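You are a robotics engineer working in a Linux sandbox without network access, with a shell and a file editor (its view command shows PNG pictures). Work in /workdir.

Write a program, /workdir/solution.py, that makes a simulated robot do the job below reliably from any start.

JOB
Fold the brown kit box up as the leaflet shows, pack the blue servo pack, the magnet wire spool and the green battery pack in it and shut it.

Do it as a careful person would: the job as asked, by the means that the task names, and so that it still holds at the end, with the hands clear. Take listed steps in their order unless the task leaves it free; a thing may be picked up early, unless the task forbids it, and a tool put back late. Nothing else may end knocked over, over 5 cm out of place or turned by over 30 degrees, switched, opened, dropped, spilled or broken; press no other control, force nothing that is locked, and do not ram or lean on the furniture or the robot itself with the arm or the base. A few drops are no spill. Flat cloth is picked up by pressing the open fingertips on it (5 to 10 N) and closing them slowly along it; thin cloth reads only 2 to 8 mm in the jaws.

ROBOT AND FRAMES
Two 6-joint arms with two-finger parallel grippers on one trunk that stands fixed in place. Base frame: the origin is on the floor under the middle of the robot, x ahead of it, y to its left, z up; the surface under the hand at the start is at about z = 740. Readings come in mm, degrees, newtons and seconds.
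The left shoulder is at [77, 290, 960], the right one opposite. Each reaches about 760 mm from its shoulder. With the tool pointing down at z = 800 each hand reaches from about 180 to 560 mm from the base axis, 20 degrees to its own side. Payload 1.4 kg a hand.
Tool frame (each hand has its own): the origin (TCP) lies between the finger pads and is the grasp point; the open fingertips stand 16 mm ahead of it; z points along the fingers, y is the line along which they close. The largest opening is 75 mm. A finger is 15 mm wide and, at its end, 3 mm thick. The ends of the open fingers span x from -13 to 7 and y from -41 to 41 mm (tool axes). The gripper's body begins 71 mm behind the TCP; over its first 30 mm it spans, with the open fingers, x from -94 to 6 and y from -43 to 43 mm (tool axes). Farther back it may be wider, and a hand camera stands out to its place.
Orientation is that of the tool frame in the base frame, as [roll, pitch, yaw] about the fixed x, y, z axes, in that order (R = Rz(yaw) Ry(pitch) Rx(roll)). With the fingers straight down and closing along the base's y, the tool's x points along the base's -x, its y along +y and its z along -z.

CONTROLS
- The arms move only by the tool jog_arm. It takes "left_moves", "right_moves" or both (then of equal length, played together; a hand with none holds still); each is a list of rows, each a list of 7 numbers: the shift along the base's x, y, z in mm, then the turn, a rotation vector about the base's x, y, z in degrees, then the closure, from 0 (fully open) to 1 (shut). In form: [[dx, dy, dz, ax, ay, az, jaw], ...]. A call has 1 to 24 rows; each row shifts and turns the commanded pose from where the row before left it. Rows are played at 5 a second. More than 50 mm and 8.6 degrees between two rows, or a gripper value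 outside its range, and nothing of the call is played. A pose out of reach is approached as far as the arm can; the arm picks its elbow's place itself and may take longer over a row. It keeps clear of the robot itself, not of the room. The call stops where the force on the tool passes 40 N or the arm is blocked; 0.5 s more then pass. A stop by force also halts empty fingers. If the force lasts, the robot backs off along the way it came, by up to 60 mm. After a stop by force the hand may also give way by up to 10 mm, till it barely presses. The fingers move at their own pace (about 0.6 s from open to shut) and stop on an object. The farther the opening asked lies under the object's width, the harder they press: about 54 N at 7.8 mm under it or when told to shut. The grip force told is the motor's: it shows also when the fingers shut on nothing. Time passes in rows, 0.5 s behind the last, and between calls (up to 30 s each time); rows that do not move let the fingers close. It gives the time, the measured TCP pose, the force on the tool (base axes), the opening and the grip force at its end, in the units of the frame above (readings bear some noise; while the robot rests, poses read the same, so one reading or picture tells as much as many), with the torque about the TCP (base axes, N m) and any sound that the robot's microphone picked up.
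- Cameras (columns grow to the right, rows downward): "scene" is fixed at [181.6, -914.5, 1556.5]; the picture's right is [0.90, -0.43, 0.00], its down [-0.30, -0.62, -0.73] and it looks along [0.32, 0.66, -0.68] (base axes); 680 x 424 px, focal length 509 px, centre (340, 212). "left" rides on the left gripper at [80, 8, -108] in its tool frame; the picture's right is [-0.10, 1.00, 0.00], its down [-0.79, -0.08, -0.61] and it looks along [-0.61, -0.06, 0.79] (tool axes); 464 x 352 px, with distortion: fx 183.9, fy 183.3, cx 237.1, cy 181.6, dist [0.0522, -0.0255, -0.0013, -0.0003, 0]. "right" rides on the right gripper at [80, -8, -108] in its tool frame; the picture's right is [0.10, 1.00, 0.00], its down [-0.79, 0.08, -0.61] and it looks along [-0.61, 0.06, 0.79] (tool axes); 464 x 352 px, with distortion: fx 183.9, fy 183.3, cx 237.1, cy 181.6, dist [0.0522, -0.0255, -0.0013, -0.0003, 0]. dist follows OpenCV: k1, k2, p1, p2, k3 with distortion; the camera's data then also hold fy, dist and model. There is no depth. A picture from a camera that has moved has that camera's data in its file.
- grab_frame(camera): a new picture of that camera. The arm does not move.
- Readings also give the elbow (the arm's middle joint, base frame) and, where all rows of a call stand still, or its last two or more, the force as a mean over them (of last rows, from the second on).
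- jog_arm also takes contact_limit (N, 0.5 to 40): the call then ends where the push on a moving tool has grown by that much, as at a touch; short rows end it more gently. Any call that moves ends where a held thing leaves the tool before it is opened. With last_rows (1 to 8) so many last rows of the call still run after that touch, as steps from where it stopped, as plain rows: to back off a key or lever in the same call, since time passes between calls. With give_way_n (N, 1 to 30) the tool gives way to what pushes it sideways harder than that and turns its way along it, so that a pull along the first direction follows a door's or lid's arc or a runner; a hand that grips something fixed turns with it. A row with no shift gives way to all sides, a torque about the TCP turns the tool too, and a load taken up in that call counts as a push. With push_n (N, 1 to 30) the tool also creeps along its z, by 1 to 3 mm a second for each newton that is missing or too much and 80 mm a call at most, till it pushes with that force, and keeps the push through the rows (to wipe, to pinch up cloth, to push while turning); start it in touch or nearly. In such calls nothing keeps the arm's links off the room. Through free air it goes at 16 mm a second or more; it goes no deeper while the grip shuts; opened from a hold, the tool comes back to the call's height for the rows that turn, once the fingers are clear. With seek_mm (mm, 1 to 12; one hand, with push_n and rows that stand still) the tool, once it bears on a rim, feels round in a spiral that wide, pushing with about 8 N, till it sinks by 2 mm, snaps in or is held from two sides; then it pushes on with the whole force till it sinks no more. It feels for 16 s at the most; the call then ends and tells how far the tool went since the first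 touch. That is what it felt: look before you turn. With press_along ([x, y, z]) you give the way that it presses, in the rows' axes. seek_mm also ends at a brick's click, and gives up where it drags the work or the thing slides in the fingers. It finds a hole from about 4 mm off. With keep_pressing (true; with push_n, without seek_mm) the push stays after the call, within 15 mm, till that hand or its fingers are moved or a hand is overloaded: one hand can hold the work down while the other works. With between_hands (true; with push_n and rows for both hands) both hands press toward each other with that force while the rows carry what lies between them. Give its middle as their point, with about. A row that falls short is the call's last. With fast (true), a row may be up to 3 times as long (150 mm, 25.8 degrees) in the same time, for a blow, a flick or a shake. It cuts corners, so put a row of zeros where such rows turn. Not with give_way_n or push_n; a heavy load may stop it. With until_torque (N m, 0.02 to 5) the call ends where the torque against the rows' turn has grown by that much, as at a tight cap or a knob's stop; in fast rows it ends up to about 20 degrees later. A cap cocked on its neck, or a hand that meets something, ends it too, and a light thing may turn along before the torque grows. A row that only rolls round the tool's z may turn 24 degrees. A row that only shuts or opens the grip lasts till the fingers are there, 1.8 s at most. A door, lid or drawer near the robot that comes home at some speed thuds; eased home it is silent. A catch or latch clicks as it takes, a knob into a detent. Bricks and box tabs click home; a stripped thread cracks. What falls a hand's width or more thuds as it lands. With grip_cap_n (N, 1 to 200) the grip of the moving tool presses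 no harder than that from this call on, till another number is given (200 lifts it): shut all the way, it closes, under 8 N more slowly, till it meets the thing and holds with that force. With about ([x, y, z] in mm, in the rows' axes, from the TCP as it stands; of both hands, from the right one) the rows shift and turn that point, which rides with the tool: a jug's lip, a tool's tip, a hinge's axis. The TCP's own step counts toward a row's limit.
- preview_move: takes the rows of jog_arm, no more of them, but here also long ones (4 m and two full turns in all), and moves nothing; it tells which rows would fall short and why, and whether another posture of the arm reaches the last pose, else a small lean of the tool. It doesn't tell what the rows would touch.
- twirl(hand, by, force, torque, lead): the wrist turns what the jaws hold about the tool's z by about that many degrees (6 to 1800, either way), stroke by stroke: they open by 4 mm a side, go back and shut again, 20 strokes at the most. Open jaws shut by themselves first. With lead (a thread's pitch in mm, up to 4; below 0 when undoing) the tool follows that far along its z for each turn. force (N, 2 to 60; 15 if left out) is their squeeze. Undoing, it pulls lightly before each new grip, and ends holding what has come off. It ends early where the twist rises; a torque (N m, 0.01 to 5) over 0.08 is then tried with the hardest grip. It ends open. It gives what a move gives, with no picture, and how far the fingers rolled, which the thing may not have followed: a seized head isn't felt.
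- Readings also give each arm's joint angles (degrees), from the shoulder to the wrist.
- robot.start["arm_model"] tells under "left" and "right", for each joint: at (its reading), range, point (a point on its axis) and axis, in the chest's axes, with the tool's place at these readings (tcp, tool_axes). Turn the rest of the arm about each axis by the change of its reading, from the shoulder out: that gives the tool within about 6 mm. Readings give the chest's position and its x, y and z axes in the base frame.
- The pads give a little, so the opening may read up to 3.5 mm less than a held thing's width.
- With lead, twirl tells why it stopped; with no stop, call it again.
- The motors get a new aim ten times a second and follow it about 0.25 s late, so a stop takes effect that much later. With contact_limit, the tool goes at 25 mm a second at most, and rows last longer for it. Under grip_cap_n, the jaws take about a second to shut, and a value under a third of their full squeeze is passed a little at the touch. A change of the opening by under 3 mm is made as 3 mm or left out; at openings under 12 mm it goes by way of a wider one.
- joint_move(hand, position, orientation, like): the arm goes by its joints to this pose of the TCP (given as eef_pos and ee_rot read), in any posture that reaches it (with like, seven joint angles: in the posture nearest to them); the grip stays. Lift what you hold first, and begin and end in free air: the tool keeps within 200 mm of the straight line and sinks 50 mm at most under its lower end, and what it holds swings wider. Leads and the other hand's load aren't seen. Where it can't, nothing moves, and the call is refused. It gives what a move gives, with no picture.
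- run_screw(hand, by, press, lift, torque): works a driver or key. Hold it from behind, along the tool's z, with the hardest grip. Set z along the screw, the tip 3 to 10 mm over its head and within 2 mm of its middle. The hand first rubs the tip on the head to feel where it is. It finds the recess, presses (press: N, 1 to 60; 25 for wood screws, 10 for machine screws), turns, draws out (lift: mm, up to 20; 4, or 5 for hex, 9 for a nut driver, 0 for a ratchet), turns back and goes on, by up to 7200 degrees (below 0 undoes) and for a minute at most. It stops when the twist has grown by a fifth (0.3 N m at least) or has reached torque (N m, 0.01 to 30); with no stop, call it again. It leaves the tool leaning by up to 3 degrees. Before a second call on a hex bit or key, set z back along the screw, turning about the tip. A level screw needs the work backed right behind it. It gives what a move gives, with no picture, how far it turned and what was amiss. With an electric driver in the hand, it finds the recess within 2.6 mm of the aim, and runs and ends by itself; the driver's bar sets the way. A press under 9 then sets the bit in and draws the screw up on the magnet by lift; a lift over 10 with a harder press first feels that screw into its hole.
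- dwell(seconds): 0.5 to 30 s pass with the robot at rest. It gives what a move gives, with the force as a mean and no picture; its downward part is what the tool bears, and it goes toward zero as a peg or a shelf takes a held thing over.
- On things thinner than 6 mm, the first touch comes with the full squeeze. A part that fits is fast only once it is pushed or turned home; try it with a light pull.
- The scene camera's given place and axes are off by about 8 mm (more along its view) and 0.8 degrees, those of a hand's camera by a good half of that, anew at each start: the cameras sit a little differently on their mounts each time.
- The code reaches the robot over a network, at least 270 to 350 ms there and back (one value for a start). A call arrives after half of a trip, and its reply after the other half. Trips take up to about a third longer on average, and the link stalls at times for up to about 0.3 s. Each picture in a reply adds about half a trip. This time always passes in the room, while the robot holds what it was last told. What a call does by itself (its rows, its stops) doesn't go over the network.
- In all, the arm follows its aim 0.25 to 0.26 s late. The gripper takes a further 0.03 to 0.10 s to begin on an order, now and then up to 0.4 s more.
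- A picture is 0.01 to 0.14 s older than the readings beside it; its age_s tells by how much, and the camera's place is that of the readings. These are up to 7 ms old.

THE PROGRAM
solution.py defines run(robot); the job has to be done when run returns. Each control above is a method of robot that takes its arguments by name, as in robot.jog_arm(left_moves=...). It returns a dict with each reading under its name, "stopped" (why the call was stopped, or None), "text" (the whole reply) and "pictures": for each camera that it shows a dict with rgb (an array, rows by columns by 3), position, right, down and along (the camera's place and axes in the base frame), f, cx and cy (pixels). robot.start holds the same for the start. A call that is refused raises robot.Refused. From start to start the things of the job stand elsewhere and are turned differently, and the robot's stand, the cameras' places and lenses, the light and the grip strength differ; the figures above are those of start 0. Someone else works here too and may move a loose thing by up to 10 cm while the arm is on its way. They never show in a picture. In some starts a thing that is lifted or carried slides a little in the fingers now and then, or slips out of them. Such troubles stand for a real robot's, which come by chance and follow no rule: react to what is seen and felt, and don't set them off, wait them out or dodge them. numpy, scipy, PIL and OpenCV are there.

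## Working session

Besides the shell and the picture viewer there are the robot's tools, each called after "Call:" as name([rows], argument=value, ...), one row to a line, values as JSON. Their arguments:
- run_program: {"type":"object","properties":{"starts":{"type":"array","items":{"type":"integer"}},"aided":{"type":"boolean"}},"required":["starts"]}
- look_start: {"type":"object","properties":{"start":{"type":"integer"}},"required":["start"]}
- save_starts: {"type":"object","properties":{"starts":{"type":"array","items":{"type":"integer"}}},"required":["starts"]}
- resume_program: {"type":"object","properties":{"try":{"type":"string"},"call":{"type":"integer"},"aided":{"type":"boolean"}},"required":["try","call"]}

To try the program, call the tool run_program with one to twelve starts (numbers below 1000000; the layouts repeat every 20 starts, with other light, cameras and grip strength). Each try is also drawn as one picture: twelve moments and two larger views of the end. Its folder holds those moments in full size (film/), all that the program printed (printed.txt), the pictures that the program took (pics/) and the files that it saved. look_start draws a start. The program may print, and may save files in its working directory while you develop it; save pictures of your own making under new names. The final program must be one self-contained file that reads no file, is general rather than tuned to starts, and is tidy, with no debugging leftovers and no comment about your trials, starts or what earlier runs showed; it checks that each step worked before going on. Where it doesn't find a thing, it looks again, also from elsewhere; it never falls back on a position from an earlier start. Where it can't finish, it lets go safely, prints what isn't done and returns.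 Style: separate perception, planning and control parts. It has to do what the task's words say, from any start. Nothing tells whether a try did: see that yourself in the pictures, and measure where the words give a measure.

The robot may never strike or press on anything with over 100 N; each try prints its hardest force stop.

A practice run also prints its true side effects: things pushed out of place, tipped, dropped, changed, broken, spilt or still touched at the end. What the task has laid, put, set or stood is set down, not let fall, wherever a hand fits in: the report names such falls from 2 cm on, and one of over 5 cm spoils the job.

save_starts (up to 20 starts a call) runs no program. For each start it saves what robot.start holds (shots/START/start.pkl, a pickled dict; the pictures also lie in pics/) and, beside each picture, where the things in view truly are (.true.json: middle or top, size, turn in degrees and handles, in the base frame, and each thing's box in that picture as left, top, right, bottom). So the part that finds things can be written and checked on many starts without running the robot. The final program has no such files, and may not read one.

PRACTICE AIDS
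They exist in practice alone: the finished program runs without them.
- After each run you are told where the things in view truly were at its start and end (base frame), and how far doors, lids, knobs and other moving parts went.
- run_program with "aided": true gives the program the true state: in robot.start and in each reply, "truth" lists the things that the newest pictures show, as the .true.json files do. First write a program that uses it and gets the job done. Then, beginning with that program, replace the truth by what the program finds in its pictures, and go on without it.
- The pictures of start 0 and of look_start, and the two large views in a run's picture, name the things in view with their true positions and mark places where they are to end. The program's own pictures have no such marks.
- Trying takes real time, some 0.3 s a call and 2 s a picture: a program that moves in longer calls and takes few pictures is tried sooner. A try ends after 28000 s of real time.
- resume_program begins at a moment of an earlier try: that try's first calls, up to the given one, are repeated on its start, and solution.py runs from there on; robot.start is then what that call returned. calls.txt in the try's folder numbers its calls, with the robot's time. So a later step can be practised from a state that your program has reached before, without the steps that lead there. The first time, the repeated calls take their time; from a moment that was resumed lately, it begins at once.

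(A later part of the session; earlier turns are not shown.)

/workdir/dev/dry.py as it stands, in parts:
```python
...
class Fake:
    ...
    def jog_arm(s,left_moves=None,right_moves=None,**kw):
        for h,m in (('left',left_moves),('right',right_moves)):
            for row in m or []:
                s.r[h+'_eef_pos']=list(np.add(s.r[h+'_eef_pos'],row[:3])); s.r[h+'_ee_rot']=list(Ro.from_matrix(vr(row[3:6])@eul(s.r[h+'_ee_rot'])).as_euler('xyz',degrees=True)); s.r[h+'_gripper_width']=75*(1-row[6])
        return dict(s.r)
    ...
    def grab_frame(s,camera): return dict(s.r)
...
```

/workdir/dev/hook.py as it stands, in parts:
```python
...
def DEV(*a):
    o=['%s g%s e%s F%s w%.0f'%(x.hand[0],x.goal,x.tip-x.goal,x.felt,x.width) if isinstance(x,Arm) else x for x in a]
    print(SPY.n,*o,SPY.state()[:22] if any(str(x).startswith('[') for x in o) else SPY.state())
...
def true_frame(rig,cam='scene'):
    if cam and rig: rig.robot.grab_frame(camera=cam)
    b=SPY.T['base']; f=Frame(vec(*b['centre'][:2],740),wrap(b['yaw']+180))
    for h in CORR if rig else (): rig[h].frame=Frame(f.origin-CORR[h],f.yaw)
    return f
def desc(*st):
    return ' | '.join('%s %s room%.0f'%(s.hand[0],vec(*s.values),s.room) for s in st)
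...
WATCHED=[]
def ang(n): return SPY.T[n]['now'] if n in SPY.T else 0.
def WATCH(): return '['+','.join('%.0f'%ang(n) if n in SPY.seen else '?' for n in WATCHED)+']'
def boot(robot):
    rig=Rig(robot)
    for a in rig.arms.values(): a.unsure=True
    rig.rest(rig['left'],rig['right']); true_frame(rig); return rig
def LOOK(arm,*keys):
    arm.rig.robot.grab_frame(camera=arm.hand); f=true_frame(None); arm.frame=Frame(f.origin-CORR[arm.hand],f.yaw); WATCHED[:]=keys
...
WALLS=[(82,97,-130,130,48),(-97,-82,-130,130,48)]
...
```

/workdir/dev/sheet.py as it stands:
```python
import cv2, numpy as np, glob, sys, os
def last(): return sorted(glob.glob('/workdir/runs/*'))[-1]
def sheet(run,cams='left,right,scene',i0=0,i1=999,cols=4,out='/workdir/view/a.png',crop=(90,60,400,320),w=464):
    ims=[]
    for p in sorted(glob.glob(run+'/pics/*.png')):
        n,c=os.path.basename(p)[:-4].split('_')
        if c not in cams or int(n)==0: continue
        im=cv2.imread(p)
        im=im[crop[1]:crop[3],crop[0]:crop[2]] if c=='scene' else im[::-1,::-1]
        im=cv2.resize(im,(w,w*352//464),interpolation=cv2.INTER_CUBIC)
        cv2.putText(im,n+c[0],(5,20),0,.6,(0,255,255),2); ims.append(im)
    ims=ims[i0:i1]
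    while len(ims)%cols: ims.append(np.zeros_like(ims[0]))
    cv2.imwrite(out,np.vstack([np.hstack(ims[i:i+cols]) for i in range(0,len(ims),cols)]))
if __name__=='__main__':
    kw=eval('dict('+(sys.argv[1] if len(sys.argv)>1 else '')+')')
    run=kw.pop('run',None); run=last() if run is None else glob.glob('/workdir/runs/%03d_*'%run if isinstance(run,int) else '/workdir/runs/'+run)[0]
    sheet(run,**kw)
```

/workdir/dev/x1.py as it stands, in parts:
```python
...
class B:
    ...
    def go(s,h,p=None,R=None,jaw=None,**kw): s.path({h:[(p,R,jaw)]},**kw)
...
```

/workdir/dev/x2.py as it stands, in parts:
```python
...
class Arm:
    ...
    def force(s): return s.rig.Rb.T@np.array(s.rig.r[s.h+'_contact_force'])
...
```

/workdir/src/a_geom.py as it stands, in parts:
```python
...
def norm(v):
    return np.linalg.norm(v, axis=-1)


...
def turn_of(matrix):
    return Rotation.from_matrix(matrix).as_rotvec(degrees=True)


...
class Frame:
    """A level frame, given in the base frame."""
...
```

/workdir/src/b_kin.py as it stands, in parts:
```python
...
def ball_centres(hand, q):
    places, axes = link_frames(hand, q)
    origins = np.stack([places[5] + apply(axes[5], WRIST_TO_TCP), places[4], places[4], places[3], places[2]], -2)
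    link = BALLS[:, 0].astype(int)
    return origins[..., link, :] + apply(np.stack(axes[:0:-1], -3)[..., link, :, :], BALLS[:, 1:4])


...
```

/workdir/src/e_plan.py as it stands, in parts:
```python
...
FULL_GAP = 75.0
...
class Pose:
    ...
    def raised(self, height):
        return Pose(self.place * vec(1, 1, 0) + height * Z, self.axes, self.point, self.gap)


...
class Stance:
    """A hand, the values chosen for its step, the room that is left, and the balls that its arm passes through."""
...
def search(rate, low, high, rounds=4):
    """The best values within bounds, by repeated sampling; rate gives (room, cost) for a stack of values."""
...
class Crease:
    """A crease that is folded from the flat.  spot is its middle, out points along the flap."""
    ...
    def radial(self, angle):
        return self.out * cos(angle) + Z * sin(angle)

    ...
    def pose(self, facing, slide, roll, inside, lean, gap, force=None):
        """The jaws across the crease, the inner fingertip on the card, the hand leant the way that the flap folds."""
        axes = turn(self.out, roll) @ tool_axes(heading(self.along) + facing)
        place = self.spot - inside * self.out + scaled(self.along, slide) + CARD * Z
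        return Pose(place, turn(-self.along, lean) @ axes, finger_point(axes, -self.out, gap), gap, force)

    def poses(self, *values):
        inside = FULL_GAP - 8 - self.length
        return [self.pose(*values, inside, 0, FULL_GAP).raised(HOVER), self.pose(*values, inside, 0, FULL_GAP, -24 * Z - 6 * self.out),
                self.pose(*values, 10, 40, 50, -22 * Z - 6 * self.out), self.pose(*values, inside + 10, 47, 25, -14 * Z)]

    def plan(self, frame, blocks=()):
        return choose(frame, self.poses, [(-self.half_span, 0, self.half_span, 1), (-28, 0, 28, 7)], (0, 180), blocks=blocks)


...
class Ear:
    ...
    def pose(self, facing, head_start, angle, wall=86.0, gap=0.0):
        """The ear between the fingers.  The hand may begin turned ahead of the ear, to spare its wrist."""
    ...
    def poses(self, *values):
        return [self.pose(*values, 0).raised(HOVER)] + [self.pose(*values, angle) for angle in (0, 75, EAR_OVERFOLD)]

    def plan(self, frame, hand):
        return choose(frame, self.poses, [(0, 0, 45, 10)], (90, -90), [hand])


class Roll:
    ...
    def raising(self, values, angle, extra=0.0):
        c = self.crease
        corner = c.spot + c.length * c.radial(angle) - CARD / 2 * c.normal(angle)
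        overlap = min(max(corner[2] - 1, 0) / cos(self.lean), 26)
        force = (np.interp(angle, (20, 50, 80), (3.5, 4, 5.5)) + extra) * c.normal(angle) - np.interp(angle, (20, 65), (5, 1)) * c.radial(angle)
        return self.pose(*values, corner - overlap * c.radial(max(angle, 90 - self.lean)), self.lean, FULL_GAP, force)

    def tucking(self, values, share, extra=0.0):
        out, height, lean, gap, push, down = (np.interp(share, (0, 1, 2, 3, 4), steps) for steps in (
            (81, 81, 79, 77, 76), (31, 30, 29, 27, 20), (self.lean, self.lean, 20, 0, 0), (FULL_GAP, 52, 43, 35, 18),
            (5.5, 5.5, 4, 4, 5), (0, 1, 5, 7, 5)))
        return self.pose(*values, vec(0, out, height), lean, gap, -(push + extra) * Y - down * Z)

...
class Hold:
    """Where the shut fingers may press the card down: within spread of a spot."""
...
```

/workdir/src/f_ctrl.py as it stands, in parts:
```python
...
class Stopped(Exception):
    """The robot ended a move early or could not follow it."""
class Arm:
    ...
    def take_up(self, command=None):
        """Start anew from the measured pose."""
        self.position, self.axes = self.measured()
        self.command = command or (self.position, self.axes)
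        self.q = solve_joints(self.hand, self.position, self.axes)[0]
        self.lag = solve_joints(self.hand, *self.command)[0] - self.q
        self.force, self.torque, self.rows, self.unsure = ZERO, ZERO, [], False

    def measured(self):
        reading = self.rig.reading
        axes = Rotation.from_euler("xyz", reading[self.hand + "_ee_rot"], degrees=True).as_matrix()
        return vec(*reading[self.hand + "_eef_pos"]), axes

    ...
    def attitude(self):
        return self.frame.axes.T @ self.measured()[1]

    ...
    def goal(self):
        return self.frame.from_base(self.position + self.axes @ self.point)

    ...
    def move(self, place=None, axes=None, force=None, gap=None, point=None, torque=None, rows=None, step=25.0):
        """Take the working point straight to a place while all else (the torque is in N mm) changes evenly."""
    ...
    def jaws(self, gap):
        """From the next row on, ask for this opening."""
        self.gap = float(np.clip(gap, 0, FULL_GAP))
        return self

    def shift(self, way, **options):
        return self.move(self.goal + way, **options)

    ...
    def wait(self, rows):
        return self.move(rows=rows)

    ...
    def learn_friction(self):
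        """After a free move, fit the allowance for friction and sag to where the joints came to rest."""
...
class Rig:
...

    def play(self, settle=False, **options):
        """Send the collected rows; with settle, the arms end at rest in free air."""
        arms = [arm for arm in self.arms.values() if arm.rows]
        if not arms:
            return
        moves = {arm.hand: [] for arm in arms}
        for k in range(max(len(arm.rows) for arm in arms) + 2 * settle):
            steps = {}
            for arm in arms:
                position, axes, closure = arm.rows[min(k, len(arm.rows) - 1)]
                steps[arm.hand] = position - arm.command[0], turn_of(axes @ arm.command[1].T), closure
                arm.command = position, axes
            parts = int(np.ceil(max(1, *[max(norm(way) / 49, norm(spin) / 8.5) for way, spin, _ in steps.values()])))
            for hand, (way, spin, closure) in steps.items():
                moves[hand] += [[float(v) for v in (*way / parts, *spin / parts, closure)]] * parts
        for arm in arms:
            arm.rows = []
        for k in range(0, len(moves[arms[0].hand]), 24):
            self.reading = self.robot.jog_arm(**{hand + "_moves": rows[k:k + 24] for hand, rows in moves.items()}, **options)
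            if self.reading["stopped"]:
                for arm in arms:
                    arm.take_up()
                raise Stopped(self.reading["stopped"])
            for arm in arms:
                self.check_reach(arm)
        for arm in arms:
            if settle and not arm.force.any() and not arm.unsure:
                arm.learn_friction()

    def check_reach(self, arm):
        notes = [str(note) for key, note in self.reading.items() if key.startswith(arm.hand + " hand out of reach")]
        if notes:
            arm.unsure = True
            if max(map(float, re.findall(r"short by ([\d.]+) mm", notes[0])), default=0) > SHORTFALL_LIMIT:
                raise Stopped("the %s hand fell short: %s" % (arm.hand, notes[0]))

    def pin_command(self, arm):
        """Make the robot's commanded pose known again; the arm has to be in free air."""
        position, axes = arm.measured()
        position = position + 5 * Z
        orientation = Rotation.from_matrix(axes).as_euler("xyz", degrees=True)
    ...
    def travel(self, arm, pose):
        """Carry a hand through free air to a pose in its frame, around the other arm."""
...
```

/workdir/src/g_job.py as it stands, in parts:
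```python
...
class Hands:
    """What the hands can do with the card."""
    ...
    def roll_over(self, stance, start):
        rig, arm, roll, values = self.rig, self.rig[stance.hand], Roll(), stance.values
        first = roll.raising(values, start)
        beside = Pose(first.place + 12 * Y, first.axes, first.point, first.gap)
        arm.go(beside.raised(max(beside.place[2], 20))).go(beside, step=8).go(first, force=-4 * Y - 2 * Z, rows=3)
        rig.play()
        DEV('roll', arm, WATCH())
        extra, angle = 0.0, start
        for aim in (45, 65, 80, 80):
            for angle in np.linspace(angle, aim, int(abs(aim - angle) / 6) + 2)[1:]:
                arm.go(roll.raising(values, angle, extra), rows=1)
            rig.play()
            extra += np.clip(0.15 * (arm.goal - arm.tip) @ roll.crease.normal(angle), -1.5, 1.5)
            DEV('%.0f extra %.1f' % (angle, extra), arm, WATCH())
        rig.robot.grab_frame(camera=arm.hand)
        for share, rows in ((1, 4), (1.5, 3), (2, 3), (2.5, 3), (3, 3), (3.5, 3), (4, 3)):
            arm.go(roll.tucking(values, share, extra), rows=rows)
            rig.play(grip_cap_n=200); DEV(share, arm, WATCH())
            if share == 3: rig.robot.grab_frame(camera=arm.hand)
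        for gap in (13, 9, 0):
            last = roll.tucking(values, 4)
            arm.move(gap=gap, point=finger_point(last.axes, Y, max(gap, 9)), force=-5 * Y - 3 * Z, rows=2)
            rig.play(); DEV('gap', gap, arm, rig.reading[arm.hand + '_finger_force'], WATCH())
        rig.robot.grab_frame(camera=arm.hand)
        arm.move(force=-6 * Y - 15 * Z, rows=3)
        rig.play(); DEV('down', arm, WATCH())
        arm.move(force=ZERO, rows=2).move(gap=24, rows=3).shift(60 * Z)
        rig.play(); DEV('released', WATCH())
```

View /workdir/runs/040_start15/film.png

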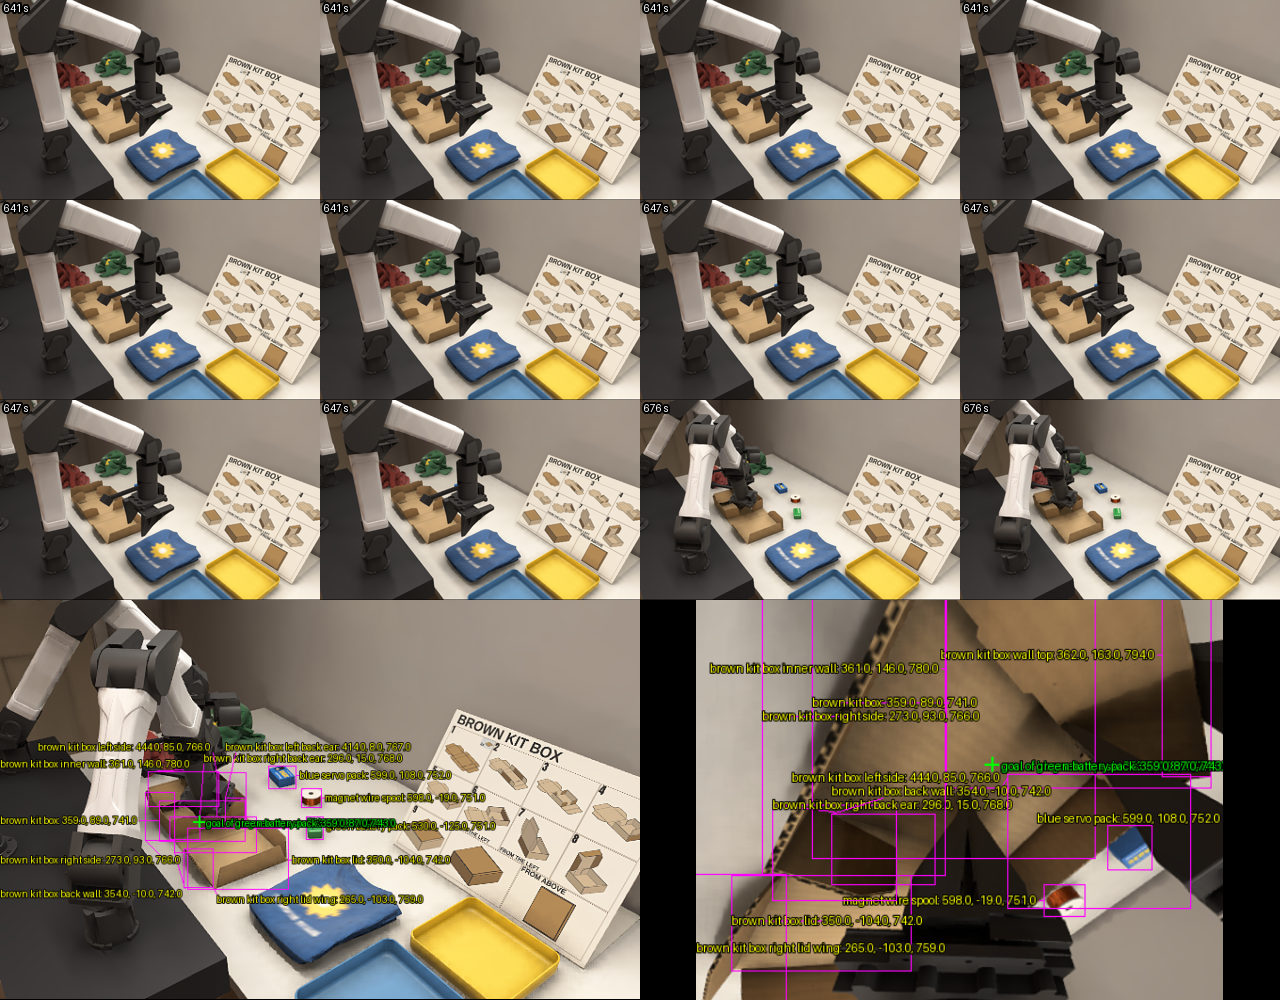

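```bash
cd /workdir; python - <<'E'
p='src/f_ctrl.py'; s=open(p).read()
a=s.index("    def play(self"); b=s.index("    def check_reach")
s=s[:a]+'''    def play(self, settle=False, **options):
        """Send the collected rows; with settle, the arms end at rest in free air.  Card that slips along the
        fingers makes the robot stop as if it had lost a thing; the rest of the rows is then sent again."""
        arms = [arm for arm in self.arms.values() if arm.rows]
        count = max([len(arm.rows) + 2 * settle for arm in arms], default=0)
        aims = [{arm.hand: arm.rows[min(k, len(arm.rows) - 1)] for arm in arms} for k in range(count)]
        for arm in arms:
            arm.rows = []
        while aims:
            moves, reached = self.cut_rows(aims)
            self.reading = self.robot.jog_arm(**{hand + "_moves": rows for hand, rows in moves.items()}, **options)
            stop = self.reading["stopped"]
            if stop and "left the tool" not in stop:
                for arm in arms:
                    arm.take_up()
                raise Stopped(stop)
            for arm in arms:
                arm.command = arm.measured() if stop else arm.command
                self.check_reach(arm)
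            row = re.search(r"row (\\d+)", stop or "")
            aims = aims[reached[int(row.group(1)) - 1]:] if row else aims[reached[-1] + 1:]
        for arm in arms:
            if settle and not arm.force.any() and not arm.unsure:
                arm.learn_friction()

    def cut_rows(self, aims):
        """The rows of one call, and for each row the number of the aim that it leads to."""
        moves, reached = {hand: [] for hand in aims[0]}, []
        for k, aim in enumerate(aims):
            steps = {hand: (position - self[hand].command[0], turn_of(axes @ self[hand].command[1].T), closure)
                     for hand, (position, axes, closure) in aim.items()}
            parts = int(np.ceil(max(1, *[max(norm(way) / 49, norm(spin) / 8.5) for way, spin, _ in steps.values()])))
            if len(reached) + parts > 24:
                break
            reached += [k] * parts
            for hand, (way, spin, closure) in steps.items():
                moves[hand] += [[float(v) for v in (*way / parts, *spin / parts, closure)]] * parts
                self[hand].command = aim[hand][:2]
        return moves, reached

'''+s[b:]
open(p,'w').write(s)
p='src/e_plan.py'; s=open(p).read()
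s=s.replace('''(81, 81, 79, 77, 76), (31, 30, 29, 27, 20), (self.lean, self.lean, 20, 0, 0), (FULL_GAP, 52, 43, 35, 18),
            (5.5, 5.5, 4, 4, 5), (0, 1, 5, 7, 5)))''','''(81, 81, 79, 77, 76), (33, 33, 31, 29, 20), (52, 52, 25, 0, 0), (FULL_GAP, 43, 35, 26, 16),
            (5.5, 5.5, 4, 4, 5), (-2, -1, 4, 7, 5)))''')
s=s.replace("np.interp(angle, (20, 65), (5, 1)) * c.radial(angle)","np.interp(angle, (20, 60), (5, -1)) * c.radial(angle)")
open(p,'w').write(s)
p='src/g_job.py'; s=open(p).read()
s=s.replace("for share, rows in ((1, 4),","for share, rows in ((0, 3), (1, 4),").replace("rig.play(grip_cap_n=200); DEV(share, arm, WATCH())","rig.play(grip_cap_n=200); DEV(share, arm, rig.reading[arm.hand + '_finger_force'], WATCH())")
open(p,'w').write(s)
E
python dev/dry.py; head -1 /tmp/dry/out.txt; tail -3 /tmp/dry/out.txt
```

```text
21 lines

roll l [ 0.   0.1 -0.3] room24 | r [  0.  -19.9   1.7 -72.1  -1.6 -13.5] room14
30 released [-0,-0,0,?,-0,?,-0] B(370,62,741)1/0 
34 rolled B(370,62,741)1/0 
end 0.0
```

Call:
resume_program(try="038_start15", call=283, aided=true)

```text
start 15: the program ran to its end; ended at 698 s after 34 calls; force stops 0; side effects: none; picture: runs/041_start15/film.png
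truly, at the start (base frame, mm): brown kit box middle [370.0, 62.0, 741.0], turned -179.0 degrees; blue servo pack middle [599.0, 108.0, 752.0], turned 80.0 degrees; brown kit box inside top [370.0, 60.0, 743.0], turned -179.0 degrees; magnet wire spool middle [598.0, -19.0, 751.0], turned 16.0 degrees; green battery pack middle [564.0, -115.0, 751.0], turned -117.0 degrees; brown kit box right lid wing middle [276.0, -137.0, 741.0], turned to 0.0 degrees (shut 90.0, open 0.0); brown kit box right front ear middle [259.0, 160.0, 741.0], turned to -0.0 degrees (shut 90.0, open 0.0); brown kit box front wall middle [368.0, 161.0, 741.0], turned to -0.0 degrees (shut 90.0, open 0.0); brown kit box lid middle [374.0, -132.0, 741.0], turned to 0.0 degrees (shut 90.0, open 0.0); brown kit box wall top middle [367.0, 189.0, 741.0], turned to -0.0 degrees (shut 90.0, open 0.0); brown kit box right side middle [261.0, 59.0, 741.0], turned to -0.0 degrees (shut 90.0, open 0.0); brown kit box right back ear middle [264.0, -39.0, 741.0], turned to 0.0 degrees (shut 90.0, open 0.0); brown kit box inner wall middle [367.0, 216.0, 741.0], turned to 0.0 degrees (shut 90.0, open 0.0); brown kit box back wall middle [372.0, -38.0, 741.0], turned to -0.0 degrees (shut 90.0, open 0.0); brown kit box lid flap middle [376.0, -221.0, 741.0], turned to 0.0 degrees (shut 90.0, open 0.0); brown kit box left lid wing middle [472.0, -133.0, 741.0], turned to 0.0 degrees (shut 90.0, open 0.0)
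truly, at the end (base frame, mm): brown kit box middle [359.0, 90.0, 741.0], turned 178.0 degrees; blue servo pack middle [599.0, 108.0, 752.0], turned 80.0 degrees; brown kit box inside top [359.0, 88.0, 743.0], turned 178.0 degrees; magnet wire spool middle [598.0, -19.0, 751.0], turned 16.0 degrees; green battery pack middle [530.0, -125.0, 751.0], turned -122.0 degrees; red t-shirt middle [345.0, 402.0, 775.0], its own corners (two of the hem, then the upper outer ends) [[300.0, 396.0, 743.0], [340.0, 389.0, 741.0], [391.0, 329.0, 741.0], [325.0, 503.0, 741.0]], the middle of its top edge [399.0, 416.0, 747.0], 20% lying open; folded blue t-shirt middle [398.0, -350.0, 771.0], turned -89.0 degrees; folded blue t-shirt middle [400.0, -338.0, 750.0], turned -91.0 degrees; brown kit box inner wall middle [363.0, 178.0, 803.0], turned to 82.3 degrees (shut 90.0, open 0.0); brown kit box wall top middle [364.0, 195.0, 784.0], turned to 1.5 degrees (shut 90.0, open 0.0); brown kit box right front ear middle [301.0, 169.0, 772.0], turned to 79.7 degrees (shut 90.0, open 0.0); brown kit box front wall middle [363.0, 178.0, 762.0], turned to 54.4 degrees (shut 90.0, open 0.0); brown kit box lid flap middle [348.0, -173.0, 762.0], turned to 90.8 degrees (shut 90.0, open 0.0); brown kit box left front ear middle [424.0, 164.0, 772.0], turned to 78.7 degrees (shut 90.0, open 0.0); blue tray middle [329.0, -570.0, 757.0], turned -90.0 degrees; brown kit box right lid wing middle [265.0, -103.0, 759.0], turned to 71.0 degrees (shut 90.0, open 0.0)
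truly, parts that move: brown kit box right lid wing turns from 90 (shut) to 0 (open) degrees: 0 at the start, 0 to 71 on the way, 71 at the end; brown kit box right front ear turns from 90 (shut) to 0 (open) degrees: -0 at the start, -0 to 117.1 on the way, 79.7 at the end; brown kit box front wall turns from 90 (shut) to 0 (open) degrees: -0 at the start, -0 to 95.7 on the way, 54.4 at the end; brown kit box lid turns from 90 (shut) to 0 (open) degrees: 0 at the start, -0.1 to 0 on the way, -0.1 at the end; brown kit box wall top turns from 90 (shut) to 0 (open) degrees: -0 at the start, -0 to 7.9 on the way, 1.5 at the end; brown kit box right side turns from 90 (shut) to 0 (open) degrees: -0 at the start, -0 to 78.5 on the way, 77.1 at the end; brown kit box right back ear turns from 90 (shut) to 0 (open) degrees: 0 at the start, 0 to 77.8 on the way, 77.7 at the end; brown kit box inner wall turns from 90 (shut) to 0 (open) degrees: 0 at the start, 0 to 83.6 on the way, 82.3 at the end
```

```bash
cd /workdir; ./o
```

```text
roll l [ 0.   0.1 -0.3] room24 | r [  0.   -3.    9.7 -56.5 -13.8 -10.8] room15
10 roll l g[  0.1 122.1   1. ] e[-1.1 -1.7 -0.1] F[ 3.1  3.3 -0.8] w75 [17,1,82,72,79,79,78] B(359,90,741)-2/0 iw=8
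11 45 extra -0.3 l g[ 0.1 99.8 20.2] e[-3.1 -4.7 -1.7] F[ 2.8  2.8 -5.5] w75 [49,1,81,75,79,76,78] B(359,90,741)-2/0 iw=8
12 65 extra 0.6 l g[ 0.1 88.8 28.9] e[-2.7  3.6 -6.5] F[ 1.6  4.9 -7.9] w75 [56,1,81,77,80,74,78] B(359,90,741)-2/0 iw=8
13 80 extra 1.0 l g[ 0.1 81.2 31.6] e[-2.   2.  -4.8] F[ 0.8  6.1 -6.6] w75 [77,1,81,85,86,73,76] B(359,90,741)-2/0 iw=8
14 80 extra 1.2 l g[ 0.1 81.2 31.6] e[-1.9  0.9 -4.2] F[ 0.2  4.6 -5.8] w75 [79,1,81,86,86,73,76] B(359,90,741)-2/0 iw=8
16 0 l g[ 0.1 81.  33. ] e[-3.4  0.5 -2.7] F[-4.5  2.2 -1.6] w75 0.9 [84,1,78,90,88,74,76] B(359,90,741)-2/0 iw=7
17 1 l g[ 0.1 81.  33. ] e[-0.1 -6.   7.3] F[-2.9  2.6  2.3] w43 0.9 [95,0,74,108,111,74,75] B(359,90,741)-2/0 iw=7
18 1.5 l g[ 0.1 80.  32. ] e[-2.1 -5.8  5.1] F[3.3 5.9 1. ] w40 1.1 [95,0,74,108,111,74,75] B(359,90,741)-2/0 iw=7
19 2 l g[ 0.1 79.  31. ] e[-0.8 -5.7 13.1] F[-1.6  7.3  6.4] w35 0.1 [96,5,71,110,116,74,75] B(359,90,741)-2/0 wt=5
20 2.5 l g[ 0.1 78.  30. ] e[-0.8 -7.1 18.9] F[-3.2  7.9 16. ] w31 3.9 [96,6,74,112,115,75,75] B(359,90,741)-2/0 wt=6
21 3 l g[ 0.1 77.  29. ] e[-0.4 -9.2 25.9] F[-2.6  6.9 20.3] w26 0.4 [96,7,74,113,116,76,75] B(359,90,741)-2/0 iw=7
23 3.5 l g[ 0.1 76.5 24.5] e[  0.1 -10.   29.8] F[ 1.9  3.5 26. ] w22 5.8 [95,8,75,114,116,77,76] B(359,90,741)-2/0 iw=7
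24 4 l g[ 0.1 76.  20. ] e[ -0.1 -10.2  34.3] F[-0.7  4.9 26.6] w17 5.3 [95,8,76,114,117,77,76] B(359,90,741)-2/0 iw=7
25 gap 13 l g[ 0.1 76.  20. ] e[ 0.2 -9.7 34.4] F[ 1.   2.8 25.8] w14 2.5 [95,8,76,114,117,77,76] B(359,89,741)-2/0 iw=7
26 gap 9 l g[ 0.1 76.  20. ] e[ 0.2 -9.9 35.1] F[ 0.2  2.  21.6] w10 3.3 [95,8,76,114,117,77,76] B(359,89,741)-2/0 wt=8
27 gap 0 l g[ 0.1 76.  20. ] e[ 0.5 -6.3 35.1] F[ 1.7  2.7 22.9] w0 35.5 [95,8,77,114,117,77,77] B(359,89,741)-2/0 wt=8
29 down l g[ 0.1 76.  20. ] e[-2.3 -5.9 31.7] F[ 0.3  3.8 32.2] w0 [95,8,77,115,117,77,77] B(359,89,741)-2/0 wt=8
30 released [55,2,84,79,80,77,77] B(359,89,741)-2/0 iw=8
34 rolled B(359,90,741)-2/0 iw=82 wt=2 nfe=80 fw=54 flap=91 ffe=79 nwing=71
end None
```

```bash
cd /workdir; python - <<'E'
p='src/e_plan.py'; s=open(p).read()
s=s.replace('''(81, 81, 79, 77, 76), (33, 33, 31, 29, 20), (52, 52, 25, 0, 0), (FULL_GAP, 43, 35, 26, 16),
            (5.5, 5.5, 4, 4, 5), (-2, -1, 4, 7, 5)))''','''(81, 81, 79, 77, 76), (31, 30, 29, 27, 20), (self.lean, self.lean, 20, 0, 0), (FULL_GAP, 52, 43, 33, 18),
            (5.5, 5.5, 4, 4, 5), (0, 1, 5, 7, 5)))''')
s=s.replace("np.interp(angle, (20, 60), (5, -1)) * c.radial(angle)","np.interp(angle, (20, 65), (5, 1)) * c.radial(angle)")
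open(p,'w').write(s)
p='src/g_job.py'; s=open(p).read()
s=s.replace("for share, rows in ((0, 3), (1, 4),","for share, rows in ((1, 4),")
open(p,'w').write(s)
E
python dev/dry.py; head -1 /tmp/dry/out.txt; tail -3 /tmp/dry/out.txt
```

```text
20 lines

roll l [ 0.   0.1 -0.3] room24 | r [  0.  -10.  -10.5 -61.8  -7.7 -19.9] room19
29 released [-0,-0,0,?,-0,?,-0] B(370,62,741)1/0 
33 rolled B(370,62,741)1/0 
end 0.0
```

Call:
resume_program(try="038_start15", call=283, aided=true)

```text
start 15: the program ran to its end; ended at 709 s after 37 calls; force stops 0; side effects: none; picture: runs/042_start15/film.png
truly, at the start (base frame, mm): brown kit box middle [370.0, 62.0, 741.0], turned -179.0 degrees; blue servo pack middle [599.0, 108.0, 752.0], turned 80.0 degrees; brown kit box inside top [370.0, 60.0, 743.0], turned -179.0 degrees; magnet wire spool middle [598.0, -19.0, 751.0], turned 16.0 degrees; green battery pack middle [564.0, -115.0, 751.0], turned -117.0 degrees; brown kit box right lid wing middle [276.0, -137.0, 741.0], turned to 0.0 degrees (shut 90.0, open 0.0); brown kit box right front ear middle [259.0, 160.0, 741.0], turned to -0.0 degrees (shut 90.0, open 0.0); brown kit box front wall middle [368.0, 161.0, 741.0], turned to -0.0 degrees (shut 90.0, open 0.0); brown kit box lid middle [374.0, -132.0, 741.0], turned to 0.0 degrees (shut 90.0, open 0.0); brown kit box wall top middle [367.0, 189.0, 741.0], turned to -0.0 degrees (shut 90.0, open 0.0); brown kit box right side middle [261.0, 59.0, 741.0], turned to -0.0 degrees (shut 90.0, open 0.0); brown kit box right back ear middle [264.0, -39.0, 741.0], turned to 0.0 degrees (shut 90.0, open 0.0); brown kit box inner wall middle [367.0, 216.0, 741.0], turned to 0.0 degrees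 (shut 90.0, open 0.0); brown kit box back wall middle [372.0, -38.0, 741.0], turned to -0.0 degrees (shut 90.0, open 0.0); brown kit box lid flap middle [376.0, -221.0, 741.0], turned to 0.0 degrees (shut 90.0, open 0.0); brown kit box left lid wing middle [472.0, -133.0, 741.0], turned to 0.0 degrees (shut 90.0, open 0.0)
truly, at the end (base frame, mm): brown kit box middle [361.0, 95.0, 742.0], turned 177.0 degrees; blue servo pack middle [599.0, 108.0, 752.0], turned 80.0 degrees; brown kit box inside top [361.0, 93.0, 743.0], turned 177.0 degrees; magnet wire spool middle [598.0, -19.0, 751.0], turned 16.0 degrees; green battery pack middle [530.0, -125.0, 751.0], turned -122.0 degrees; red t-shirt middle [345.0, 402.0, 775.0], its own corners (two of the hem, then the upper outer ends) [[300.0, 396.0, 743.0], [340.0, 389.0, 741.0], [391.0, 329.0, 741.0], [325.0, 503.0, 741.0]], the middle of its top edge [399.0, 416.0, 747.0], 20% lying open; brown kit box wall top middle [366.0, 200.0, 784.0], turned to 30.2 degrees (shut 90.0, open 0.0); brown kit box inner wall middle [365.0, 177.0, 794.0], turned to 80.1 degrees (shut 90.0, open 0.0); brown kit box right front ear middle [305.0, 173.0, 770.0], turned to 80.9 degrees (shut 90.0, open 0.0); folded blue t-shirt middle [398.0, -350.0, 771.0], turned -89.0 degrees; brown kit box front wall middle [365.0, 184.0, 761.0], turned to 51.8 degrees (shut 90.0, open 0.0); folded blue t-shirt middle [400.0, -338.0, 750.0], turned -91.0 degrees; brown kit box lid flap middle [348.0, -167.0, 762.0], turned to 90.7 degrees (shut 90.0, open 0.0); brown kit box left front ear middle [423.0, 168.0, 770.0], turned to 80.7 degrees (shut 90.0, open 0.0); brown kit box right side middle [273.0, 99.0, 766.0], turned to 81.3 degrees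 (shut 90.0, open 0.0); brown kit box right lid wing middle [266.0, -97.0, 759.0], turned to 71.0 degrees (shut 90.0, open 0.0)
truly, parts that move: brown kit box right lid wing turns from 90 (shut) to 0 (open) degrees: 0 at the start, 0 to 71 on the way, 71 at the end; brown kit box right front ear turns from 90 (shut) to 0 (open) degrees: -0 at the start, -0 to 90 on the way, 80.9 at the end; brown kit box front wall turns from 90 (shut) to 0 (open) degrees: -0 at the start, -0 to 90.6 on the way, 51.8 at the end; brown kit box lid turns from 90 (shut) to 0 (open) degrees: 0 at the start, -0.1 to 0 on the way, 0 at the end; brown kit box wall top turns from 90 (shut) to 0 (open) degrees: -0 at the start, -8.6 to 58.8 on the way, 30.2 at the end; brown kit box right side turns from 90 (shut) to 0 (open) degrees: -0 at the start, -0 to 89.4 on the way, 81.3 at the end; brown kit box right back ear turns from 90 (shut) to 0 (open) degrees: 0 at the start, 0 to 77.8 on the way, 77.4 at the end; brown kit box inner wall turns from 90 (shut) to 0 (open) degrees: 0 at the start, 0 to 131 on the way, 80.1 at the end
```

```bash
cd /workdir; ./o
```

```text
roll l [ 0.   0.1 -0.3] room24 | r [  0.   -3.    9.7 -56.5 -13.8 -10.8] room15
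10 roll l g[  0.1 121.8   1. ] e[-2.2  0.4 -0.7] F[3.  5.3 0.2] w75 [14,1,82,72,79,79,78] B(359,90,741)-2/0 iw=8
11 45 extra -0.1 l g[ 0.1 99.8 20.2] e[-4.6 -3.2 -1.9] F[-0.1  3.  -5. ] w75 [47,1,81,74,79,76,78] B(359,90,741)-2/0 iw=8
12 65 extra 0.9 l g[ 0.1 88.8 28.9] e[-3.6  4.  -7.3] F[-0.   4.1 -7.5] w75 [54,1,81,77,79,75,78] B(359,90,741)-2/0 iw=8
13 80 extra 1.4 l g[ 0.1 81.2 31.6] e[-2.9  2.9 -5.8] F[ 0.3  5.7 -5.1] w75 [74,1,81,84,85,74,76] B(359,90,741)-2/0 iw=8
14 80 extra 1.7 l g[ 0.1 81.2 31.6] e[-3.1  0.8 -5.2] F[ 1.4  6.1 -4.5] w75 [79,1,81,86,86,74,76] B(359,90,741)-2/0 iw=8
16 NOTE [('stopped in row 4 (left hand)', 'the held thing left the tool; the commanded pose is now the measured one')]
17 1 l g[ 0.1 81.  30. ] e[-3.7  6.  -2.1] F[-0.5  6.6  4.7] w49 35.9 [72,-8,108,85,85,79,79] B(359,89,741)-2/0 iw=1
18 1.5 l g[ 0.1 80.  29.5] e[-0.7 -7.6  1.8] F[0.5 6.2 0.1] w50 25.4 [77,-6,105,88,89,79,79] B(360,79,741)-3/0 iw=1
19 2 l g[ 0.1 79.  29. ] e[-0.3 -6.8  1.3] F[-2.   3.7  2. ] w45 20.1 [76,-4,116,88,88,86,86] B(360,78,741)-3/0 iw=1
20 2.5 l g[ 0.1 78.  28. ] e[-0.4 -8.6  1.8] F[-2.3  4.8  6.3] w41 28.1 [79,-6,127,89,89,89,89] B(360,78,741)-3/0 iw=1
21 NOTE [('stopped in row 3 (left hand)', 'the held thing left the tool; the commanded pose is now the measured one')]
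22 3 l g[ 0.1 77.  27. ] e[ -0.5 -12.2  -2.3] F[-3.7  5.3  5.7] w31 1.8 [90,6,131,90,90,86,86] B(360,77,741)-3/0 iw=1
24 NOTE [('stopped in row 3 (left hand)', 'the held thing left the tool; the commanded pose is now the measured one')]
25 3.5 l g[ 0.1 76.5 23.5] e[ -0.8 -12.5  -0.9] F[ 3.3  1.5 10.6] w25 5.4 [90,18,130,90,90,87,87] B(360,77,741)-3/0 iw=1
26 4 l g[ 0.1 76.  20. ] e[ -0.7 -13.2   1. ] F[3.7 1.4 9.5] w19 13.2 [90,30,128,90,90,87,87] B(360,77,741)-3/0 iw=1
27 NOTE [('stopped in row 2 (left hand)', 'the held thing left the tool; the commanded pose is now the measured one')]
28 gap 13 l g[ 0.1 76.  20. ] e[ -0.2 -13.    0.3] F[ 2.8 -0.4  5.9] w11 7.9 [90,51,123,90,90,88,88] B(360,75,742)-3/0 iw=1
29 gap 9 l g[ 0.1 76.  20. ] e[  0.3 -14.   -1.5] F[0.1 0.3 1.6] w10 13.5 [91,53,123,90,90,88,88] B(360,74,742)-3/0 iw=1
30 gap 0 l g[ 0.1 76.  20. ] e[  0.3 -12.8  -1.9] F[ 2.9 -1.2  1.9] w8 49.2 [90,58,121,90,90,88,88] B(361,74,742)-3/1 iw=1
32 down l g[ 0.1 76.  20. ] e[ -0.3 -13.2  -3.2] F[ 4.9 -0.8 12.2] w8 [90,59,121,90,90,88,88] B(361,74,742)-3/1 iw=1
33 released [52,30,80,81,81,82,82] B(361,95,742)-3/0 iw=8
37 rolled B(361,95,742)-3/0 wt=30 iw=80 nfe=81 fw=52 flap=91 ffe=81 ns=81 nwing=71
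end None
```

```bash
cd /workdir; sed -n 305,322p runs/042_start15/calls.txt | cut -c1-150; cat > solution.py <<'E'
exec(open('/workdir/dev/hook.py').read())
@wrapped
def run(robot):
    rig=Rig(robot); L,R=rig['left'],rig['right']; H=Hands(rig)
    L.gap=0; R.gap=0; WATCHED[:]='fw','wt','iw','ffe','nfe','fs','ns'
    f=true_frame(rig,'left'); R.shift(70*Z); rig.play(); R.unsure=True
    bl=ball_centres('left',L.q)[None,None]
    hold=Hold(vec(-55,70.5,51),(12,0.1),5); h=hold.plan(f,[Stance('left',(),0,bl)]); print(desc(h))
    p=hold.poses(*h.values)[1]
    rig.travel(R,p.raised(80)); robot.grab_frame(camera='right'); f=true_frame(rig,'left')
    for k in range(2):
        R.move(p.place+10*Z); rig.play(settle=True); DEV(R,WATCH())
        p.place=p.place-(R.tip-R.goal)*vec(1,1,0)*0.7
    R.move(p.place,step=5).move(force=-5*Z); rig.play(); DEV(R,WATCH()); robot.grab_frame(camera='left')
    for F in (12,18,24,30,35):
        R.move(force=-F*Z,rows=2); rig.play(); DEV(F,R,WATCH())
    for g in (9,11,13):
        L.move(gap=g,rows=2); rig.play(); DEV(g,L,rig.reading['left_finger_force'],R,WATCH())
    robot.grab_frame(camera='left')
E
cat > /tmp/t.py <<'E'
import pickle,sys
exec(open('/workdir/dev/hook.py').read())
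L=pickle.load(open('/workdir/runs/042_start15/log.pkl','rb')); r=L[30][2]
class R: start=r
rig=Rig(R); f=Frame(vec(361,74,740),-3)
bl=ball_centres('left',rig['left'].q)[None,None]
for u in (-55,55):
    hold=Hold(vec(u,70.5,51),(12,0.1),5); h=hold.plan(f,[Stance('left',(),0,bl)]); print(desc(h))
E
python /tmp/t.py
```

```text
305 678.8 s jog_arm
306 679.2 s grab_frame
307 681.2 s jog_arm
308 682.3 s jog_arm
309 683.7 s jog_arm
310 685.4 s jog_arm
311 686.5 s jog_arm
312 687.8 s jog_arm
313 694.0 s jog_arm
314 694.4 s grab_frame
315 696.1 s jog_arm
316 698.9 s jog_arm
317 701.6 s jog_arm
318 703.6 s jog_arm
319 708.1 s jog_arm
320 708.5 s grab_frame
r [  0.   -4.   -0.  170.   -1.5 -22. ] room16
r [  0.    0.4   0.  -34.6   5.1 -27.9] room-0
```

Call:
resume_program(try="042_start15", call=313, aided=true)

```text
start 15: the program ran to its end; ended at 716 s after 12 calls; force stops 0; side effects: kit box front is still touched; kit box inner is still touched; kit box right side is still touched; picture: runs/043_start15/film.png
truly, at the start (base frame, mm): brown kit box middle [370.0, 62.0, 741.0], turned -179.0 degrees; blue servo pack middle [599.0, 108.0, 752.0], turned 80.0 degrees; brown kit box inside top [370.0, 60.0, 743.0], turned -179.0 degrees; magnet wire spool middle [598.0, -19.0, 751.0], turned 16.0 degrees; green battery pack middle [564.0, -115.0, 751.0], turned -117.0 degrees; brown kit box right lid wing middle [276.0, -137.0, 741.0], turned to 0.0 degrees (shut 90.0, open 0.0); brown kit box right front ear middle [259.0, 160.0, 741.0], turned to -0.0 degrees (shut 90.0, open 0.0); brown kit box front wall middle [368.0, 161.0, 741.0], turned to -0.0 degrees (shut 90.0, open 0.0); brown kit box lid middle [374.0, -132.0, 741.0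], turned to 0.0 degrees (shut 90.0, open 0.0); brown kit box wall top middle [367.0, 189.0, 741.0], turned to -0.0 degrees (shut 90.0, open 0.0); brown kit box right side middle [261.0, 59.0, 741.0], turned to -0.0 degrees (shut 90.0, open 0.0); brown kit box right back ear middle [264.0, -39.0, 741.0], turned to 0.0 degrees (shut 90.0, open 0.0); brown kit box inner wall middle [367.0, 216.0, 741.0], turned to 0.0 degrees (shut 90.0, open 0.0); brown kit box back wall middle [372.0, -38.0, 741.0], turned to -0.0 degrees (shut 90.0, open 0.0); brown kit box lid flap middle [376.0, -221.0, 741.0], turned to 0.0 degrees (shut 90.0, open 0.0); brown kit box left lid wing middle [472.0, -133.0, 741.0], turned to 0.0 degrees (shut 90.0, open 0.0)
truly, at the end (base frame, mm): brown kit box middle [361.0, 74.0, 744.0], turned 177.0 degrees; blue servo pack middle [599.0, 108.0, 752.0], turned 80.0 degrees; brown kit box inside top [361.0, 72.0, 746.0], turned 177.0 degrees; magnet wire spool middle [598.0, -19.0, 751.0], turned 16.0 degrees; green battery pack middle [530.0, -125.0, 751.0], turned -122.0 degrees; brown kit box inner wall middle [365.0, 143.0, 770.0], turned to 120.1 degrees (shut 90.0, open 0.0); brown kit box front wall middle [365.0, 149.0, 766.0], turned to 90.5 degrees (shut 90.0, open 0.0); brown kit box wall top middle [365.0, 147.0, 792.0], turned to 59.3 degrees (shut 90.0, open 0.0); brown kit box right front ear middle [309.0, 149.0, 767.0], turned to 89.9 degrees (shut 90.0, open 0.0); brown kit box right side middle [276.0, 79.0, 769.0], turned to 87.9 degrees (shut 90.0, open 0.0); brown kit box left side middle [446.0, 70.0, 769.0], turned to 87.9 degrees (shut 90.0, open 0.0); brown kit box right back ear middle [299.0, 1.0, 773.0], turned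 to 77.5 degrees (shut 90.0, open 0.0); brown kit box left back ear middle [415.0, -7.0, 773.0], turned to 74.0 degrees (shut 90.0, open 0.0); brown kit box back wall middle [356.0, -26.0, 748.0], turned to -1.1 degrees (shut 90.0, open 0.0); brown kit box right lid wing middle [266.0, -118.0, 768.0], turned to 71.0 degrees (shut 90.0, open 0.0); red t-shirt middle [345.0, 402.0, 775.0], its own corners (two of the hem, then the upper outer ends) [[300.0, 396.0, 743.0], [340.0, 389.0, 741.0], [391.0, 329.0, 741.0], [325.0, 503.0, 741.0]], the middle of its top edge [399.0, 416.0, 747.0], 20% lying open
truly, parts that move: brown kit box right lid wing turns from 90 (shut) to 0 (open) degrees: 0 at the start, 0 to 71 on the way, 71 at the end; brown kit box right front ear turns from 90 (shut) to 0 (open) degrees: -0 at the start, -0 to 90 on the way, 89.9 at the end; brown kit box front wall turns from 90 (shut) to 0 (open) degrees: -0 at the start, -0 to 90.6 on the way, 90.5 at the end; brown kit box lid turns from 90 (shut) to 0 (open) degrees: 0 at the start, -0.1 to 0 on the way, -0.1 at the end; brown kit box wall top turns from 90 (shut) to 0 (open) degrees: -0 at the start, -8.6 to 59.8 on the way, 59.3 at the end; brown kit box right side turns from 90 (shut) to 0 (open) degrees: -0 at the start, -0 to 89.4 on the way, 87.9 at the end; brown kit box right back ear turns from 90 (shut) to 0 (open) degrees: 0 at the start, 0 to 77.8 on the way, 77.5 at the end; brown kit box inner wall turns from 90 (shut) to 0 (open) degrees: 0 at the start, 0 to 131 on the way, 120.1 at the end
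```

```bash
cd /workdir; ./o; python dev/sheet.py "cams='left,right',cols=2,w=620"
```

```text
r [  0.   -3.2   0.  169.7  -2.3 -22.7] room16
8 r g[-58.2  70.5  63.7] e[ 1.3 10.  11.2] F[-0.1  0.3  6.4] w0 [90,60,120,90,90,88,88] B(361,73,745)-3/3 iw=1
9 r g[-59.1  63.5  63.7] e[-0.6 -1.1 -2.4] F[ 1.   3.5 -0.6] w0 [90,60,120,90,90,88,88] B(361,73,745)-3/3 iw=1
10 r g[-58.7  64.3  53.7] e[ -5.5  -8.7 -11.1] F[-1.4 -1.   5.7] w0 [90,60,120,90,90,88,88] B(361,73,745)-3/3 iw=1
12 NOTE [('right hand out of reach, approached as far as the arm can', 'row 2 (row 2: the arm would meet the other arm; short by 23.0 mm and 4.0 degrees)')]
ABORT Stopped('the right hand fell short: row 2 (row 2: the arm would meet the other arm; short by 23.0 mm and 4.0 degrees)')
end 716.1
```

View /workdir/view/a.png

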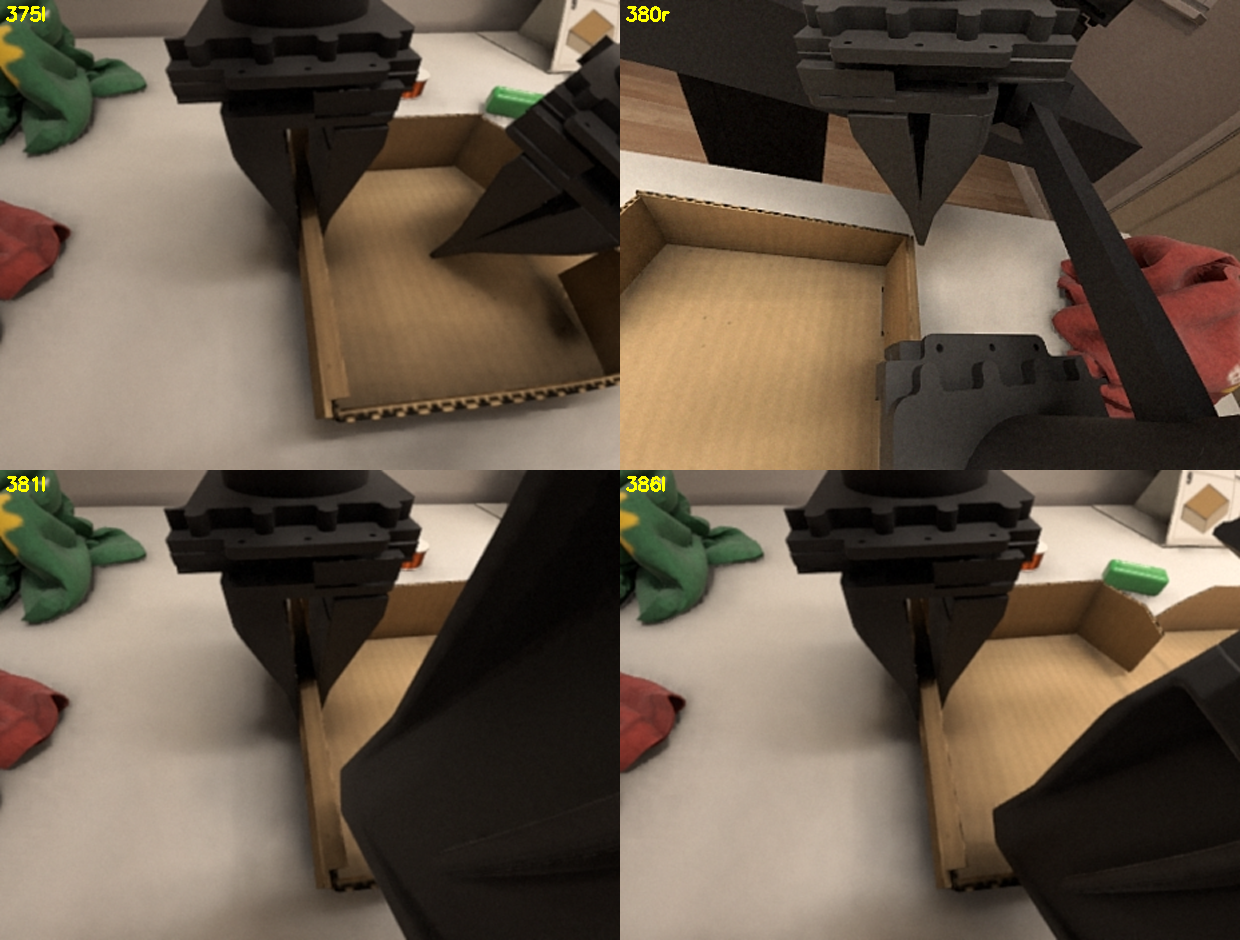

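```bash
cd /workdir; cat > dev/x3.py <<'E'
def light_stroke(rig,c,stance,start,cap,inside=None,top=45,over=8):
    arm = rig[stance.hand]
    reach = max(c.length * cos(start), 0) + CARD * sin(start)
    if inside is None: inside = 10 if start < 8 else min(FULL_GAP - 8 - reach, 40)
    angle = np.arange(start, 170.0)
    x, z = inside + c.length * cos(angle), c.length * sin(angle)
    gap = np.sqrt(np.maximum(x * x + z * z - z[0] ** 2, 1))
    lean = np.degrees(np.arctan2(z, x) - np.arctan2(z[0], gap))
    keep=np.cumprod((lean<=top)&(angle-lean<70))>0
    angles,leans,gaps=angle[keep],lean[keep],gap[keep]
    at = lambda lean, gap, force=None: c.pose(*stance.values, inside, lean, gap, force)
    wide = min(inside + reach + 10, FULL_GAP)
    landing = at(-2, wide)
    arm.go(landing.raised(max(arm.goal[2], 20))).go(landing.raised(15)).go(landing, step=7).wait(1)
    arm.move(force=-18 * Z - 2 * c.out, torque=8 * wide * c.along)
    arm.jaws(gaps[0] - 8).move(point=at(0, gaps[0]).point, rows=6)
    rig.play(grip_cap_n=cap)
    slope = np.degrees(np.arcsin(arm.attitude[2, 1])) * np.sign(arm.attitude[:, 1] @ c.out)
    found = arm.width - gaps[0]
    DEV(c.panel, 'start %.0f inside %.0f found %.1f slope %.0f to %.0f/%.0f' % (start, inside, found, slope, angles[-1], leans[-1]),rig.reading[arm.hand+'_finger_force'], WATCH())
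    arm.move(torque=-330 * c.along, rows=1)
    way = np.cumsum(np.maximum(np.diff(leans, prepend=0) / 3, -np.diff(gaps, prepend=gaps[0]) / 2))
    for k,step in enumerate(np.linspace(0, way[-1], int(way[-1]) + 2)[1:]):
        angle, lean, gap = (np.interp(step, way, values) for values in (angles, leans, gaps))
        gap += found
        arm.go(at(lean + slope * (1 - lean / 60), gap, -18*Z-2*c.out), gap=gap - over, rows=1)
        if k%5==4: rig.play(); DEV('    %.0f/%.0f w%.0f/%.0f'%(angle,lean,arm.width,gap),rig.reading[arm.hand+'_finger_force'],WATCH())
    arm.wait(1)
    rig.play()
    DEV('   top', 'w%.0f/%.0f' % (arm.width, gap), WATCH())
    rest = 0.62 * (angles[-1] - 13)
    gap = min(inside + max(c.length * cos(rest), 0) + 12, FULL_GAP)
    arm.go(at(lean * 0.8, max(arm.width + 7, gap - 15), -9 * Z), torque=ZERO, rows=3)
    arm.go(at(6, gap).raised(8), rows=5).go(at(0, gap).raised(HOVER))
    rig.play(settle=True, grip_cap_n=200)
TOP = Crease("inner wall", vec(0, 123.7, 0), Y, 52.3, 12, 178)
E
cat > solution.py <<'E'
exec(open('/workdir/dev/hook.py').read()); exec(open('/workdir/dev/x3.py').read())
@wrapped
def run(robot):
    rig=boot(robot); c=TOP
    st=c.plan(true_frame(rig,None),WALLS); print(desc(st)); arm=rig[st.hand]
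    rig.travel(arm,c.poses(*st.values)[0])
    for cap in (4,5,6,6,6):
        LOOK(arm,'fw','wt','iw'); a=max(ang('wt')+0.88*ang('iw'),0)
        if a>65: break
        print('cap',cap); light_stroke(rig,c,st,a,cap)
    LOOK(arm,'fw','wt','iw'); DEV('end')
E
python dev/dry.py; head -3 /tmp/dry/out.txt; tail -3 /tmp/dry/out.txt
```

```text
33 lines

l [180.    6.2 -12.1] room23
cap 4
8 inner wall start 0 inside 10 found -8.0 slope -1 to 52/44 0.0 [-0,-0,0] B(370,62,741)1/0 
40    top w43/51 [-0,-0,0] B(370,62,741)1/0 
42 end B(370,62,741)1/0 
end 0.0
```

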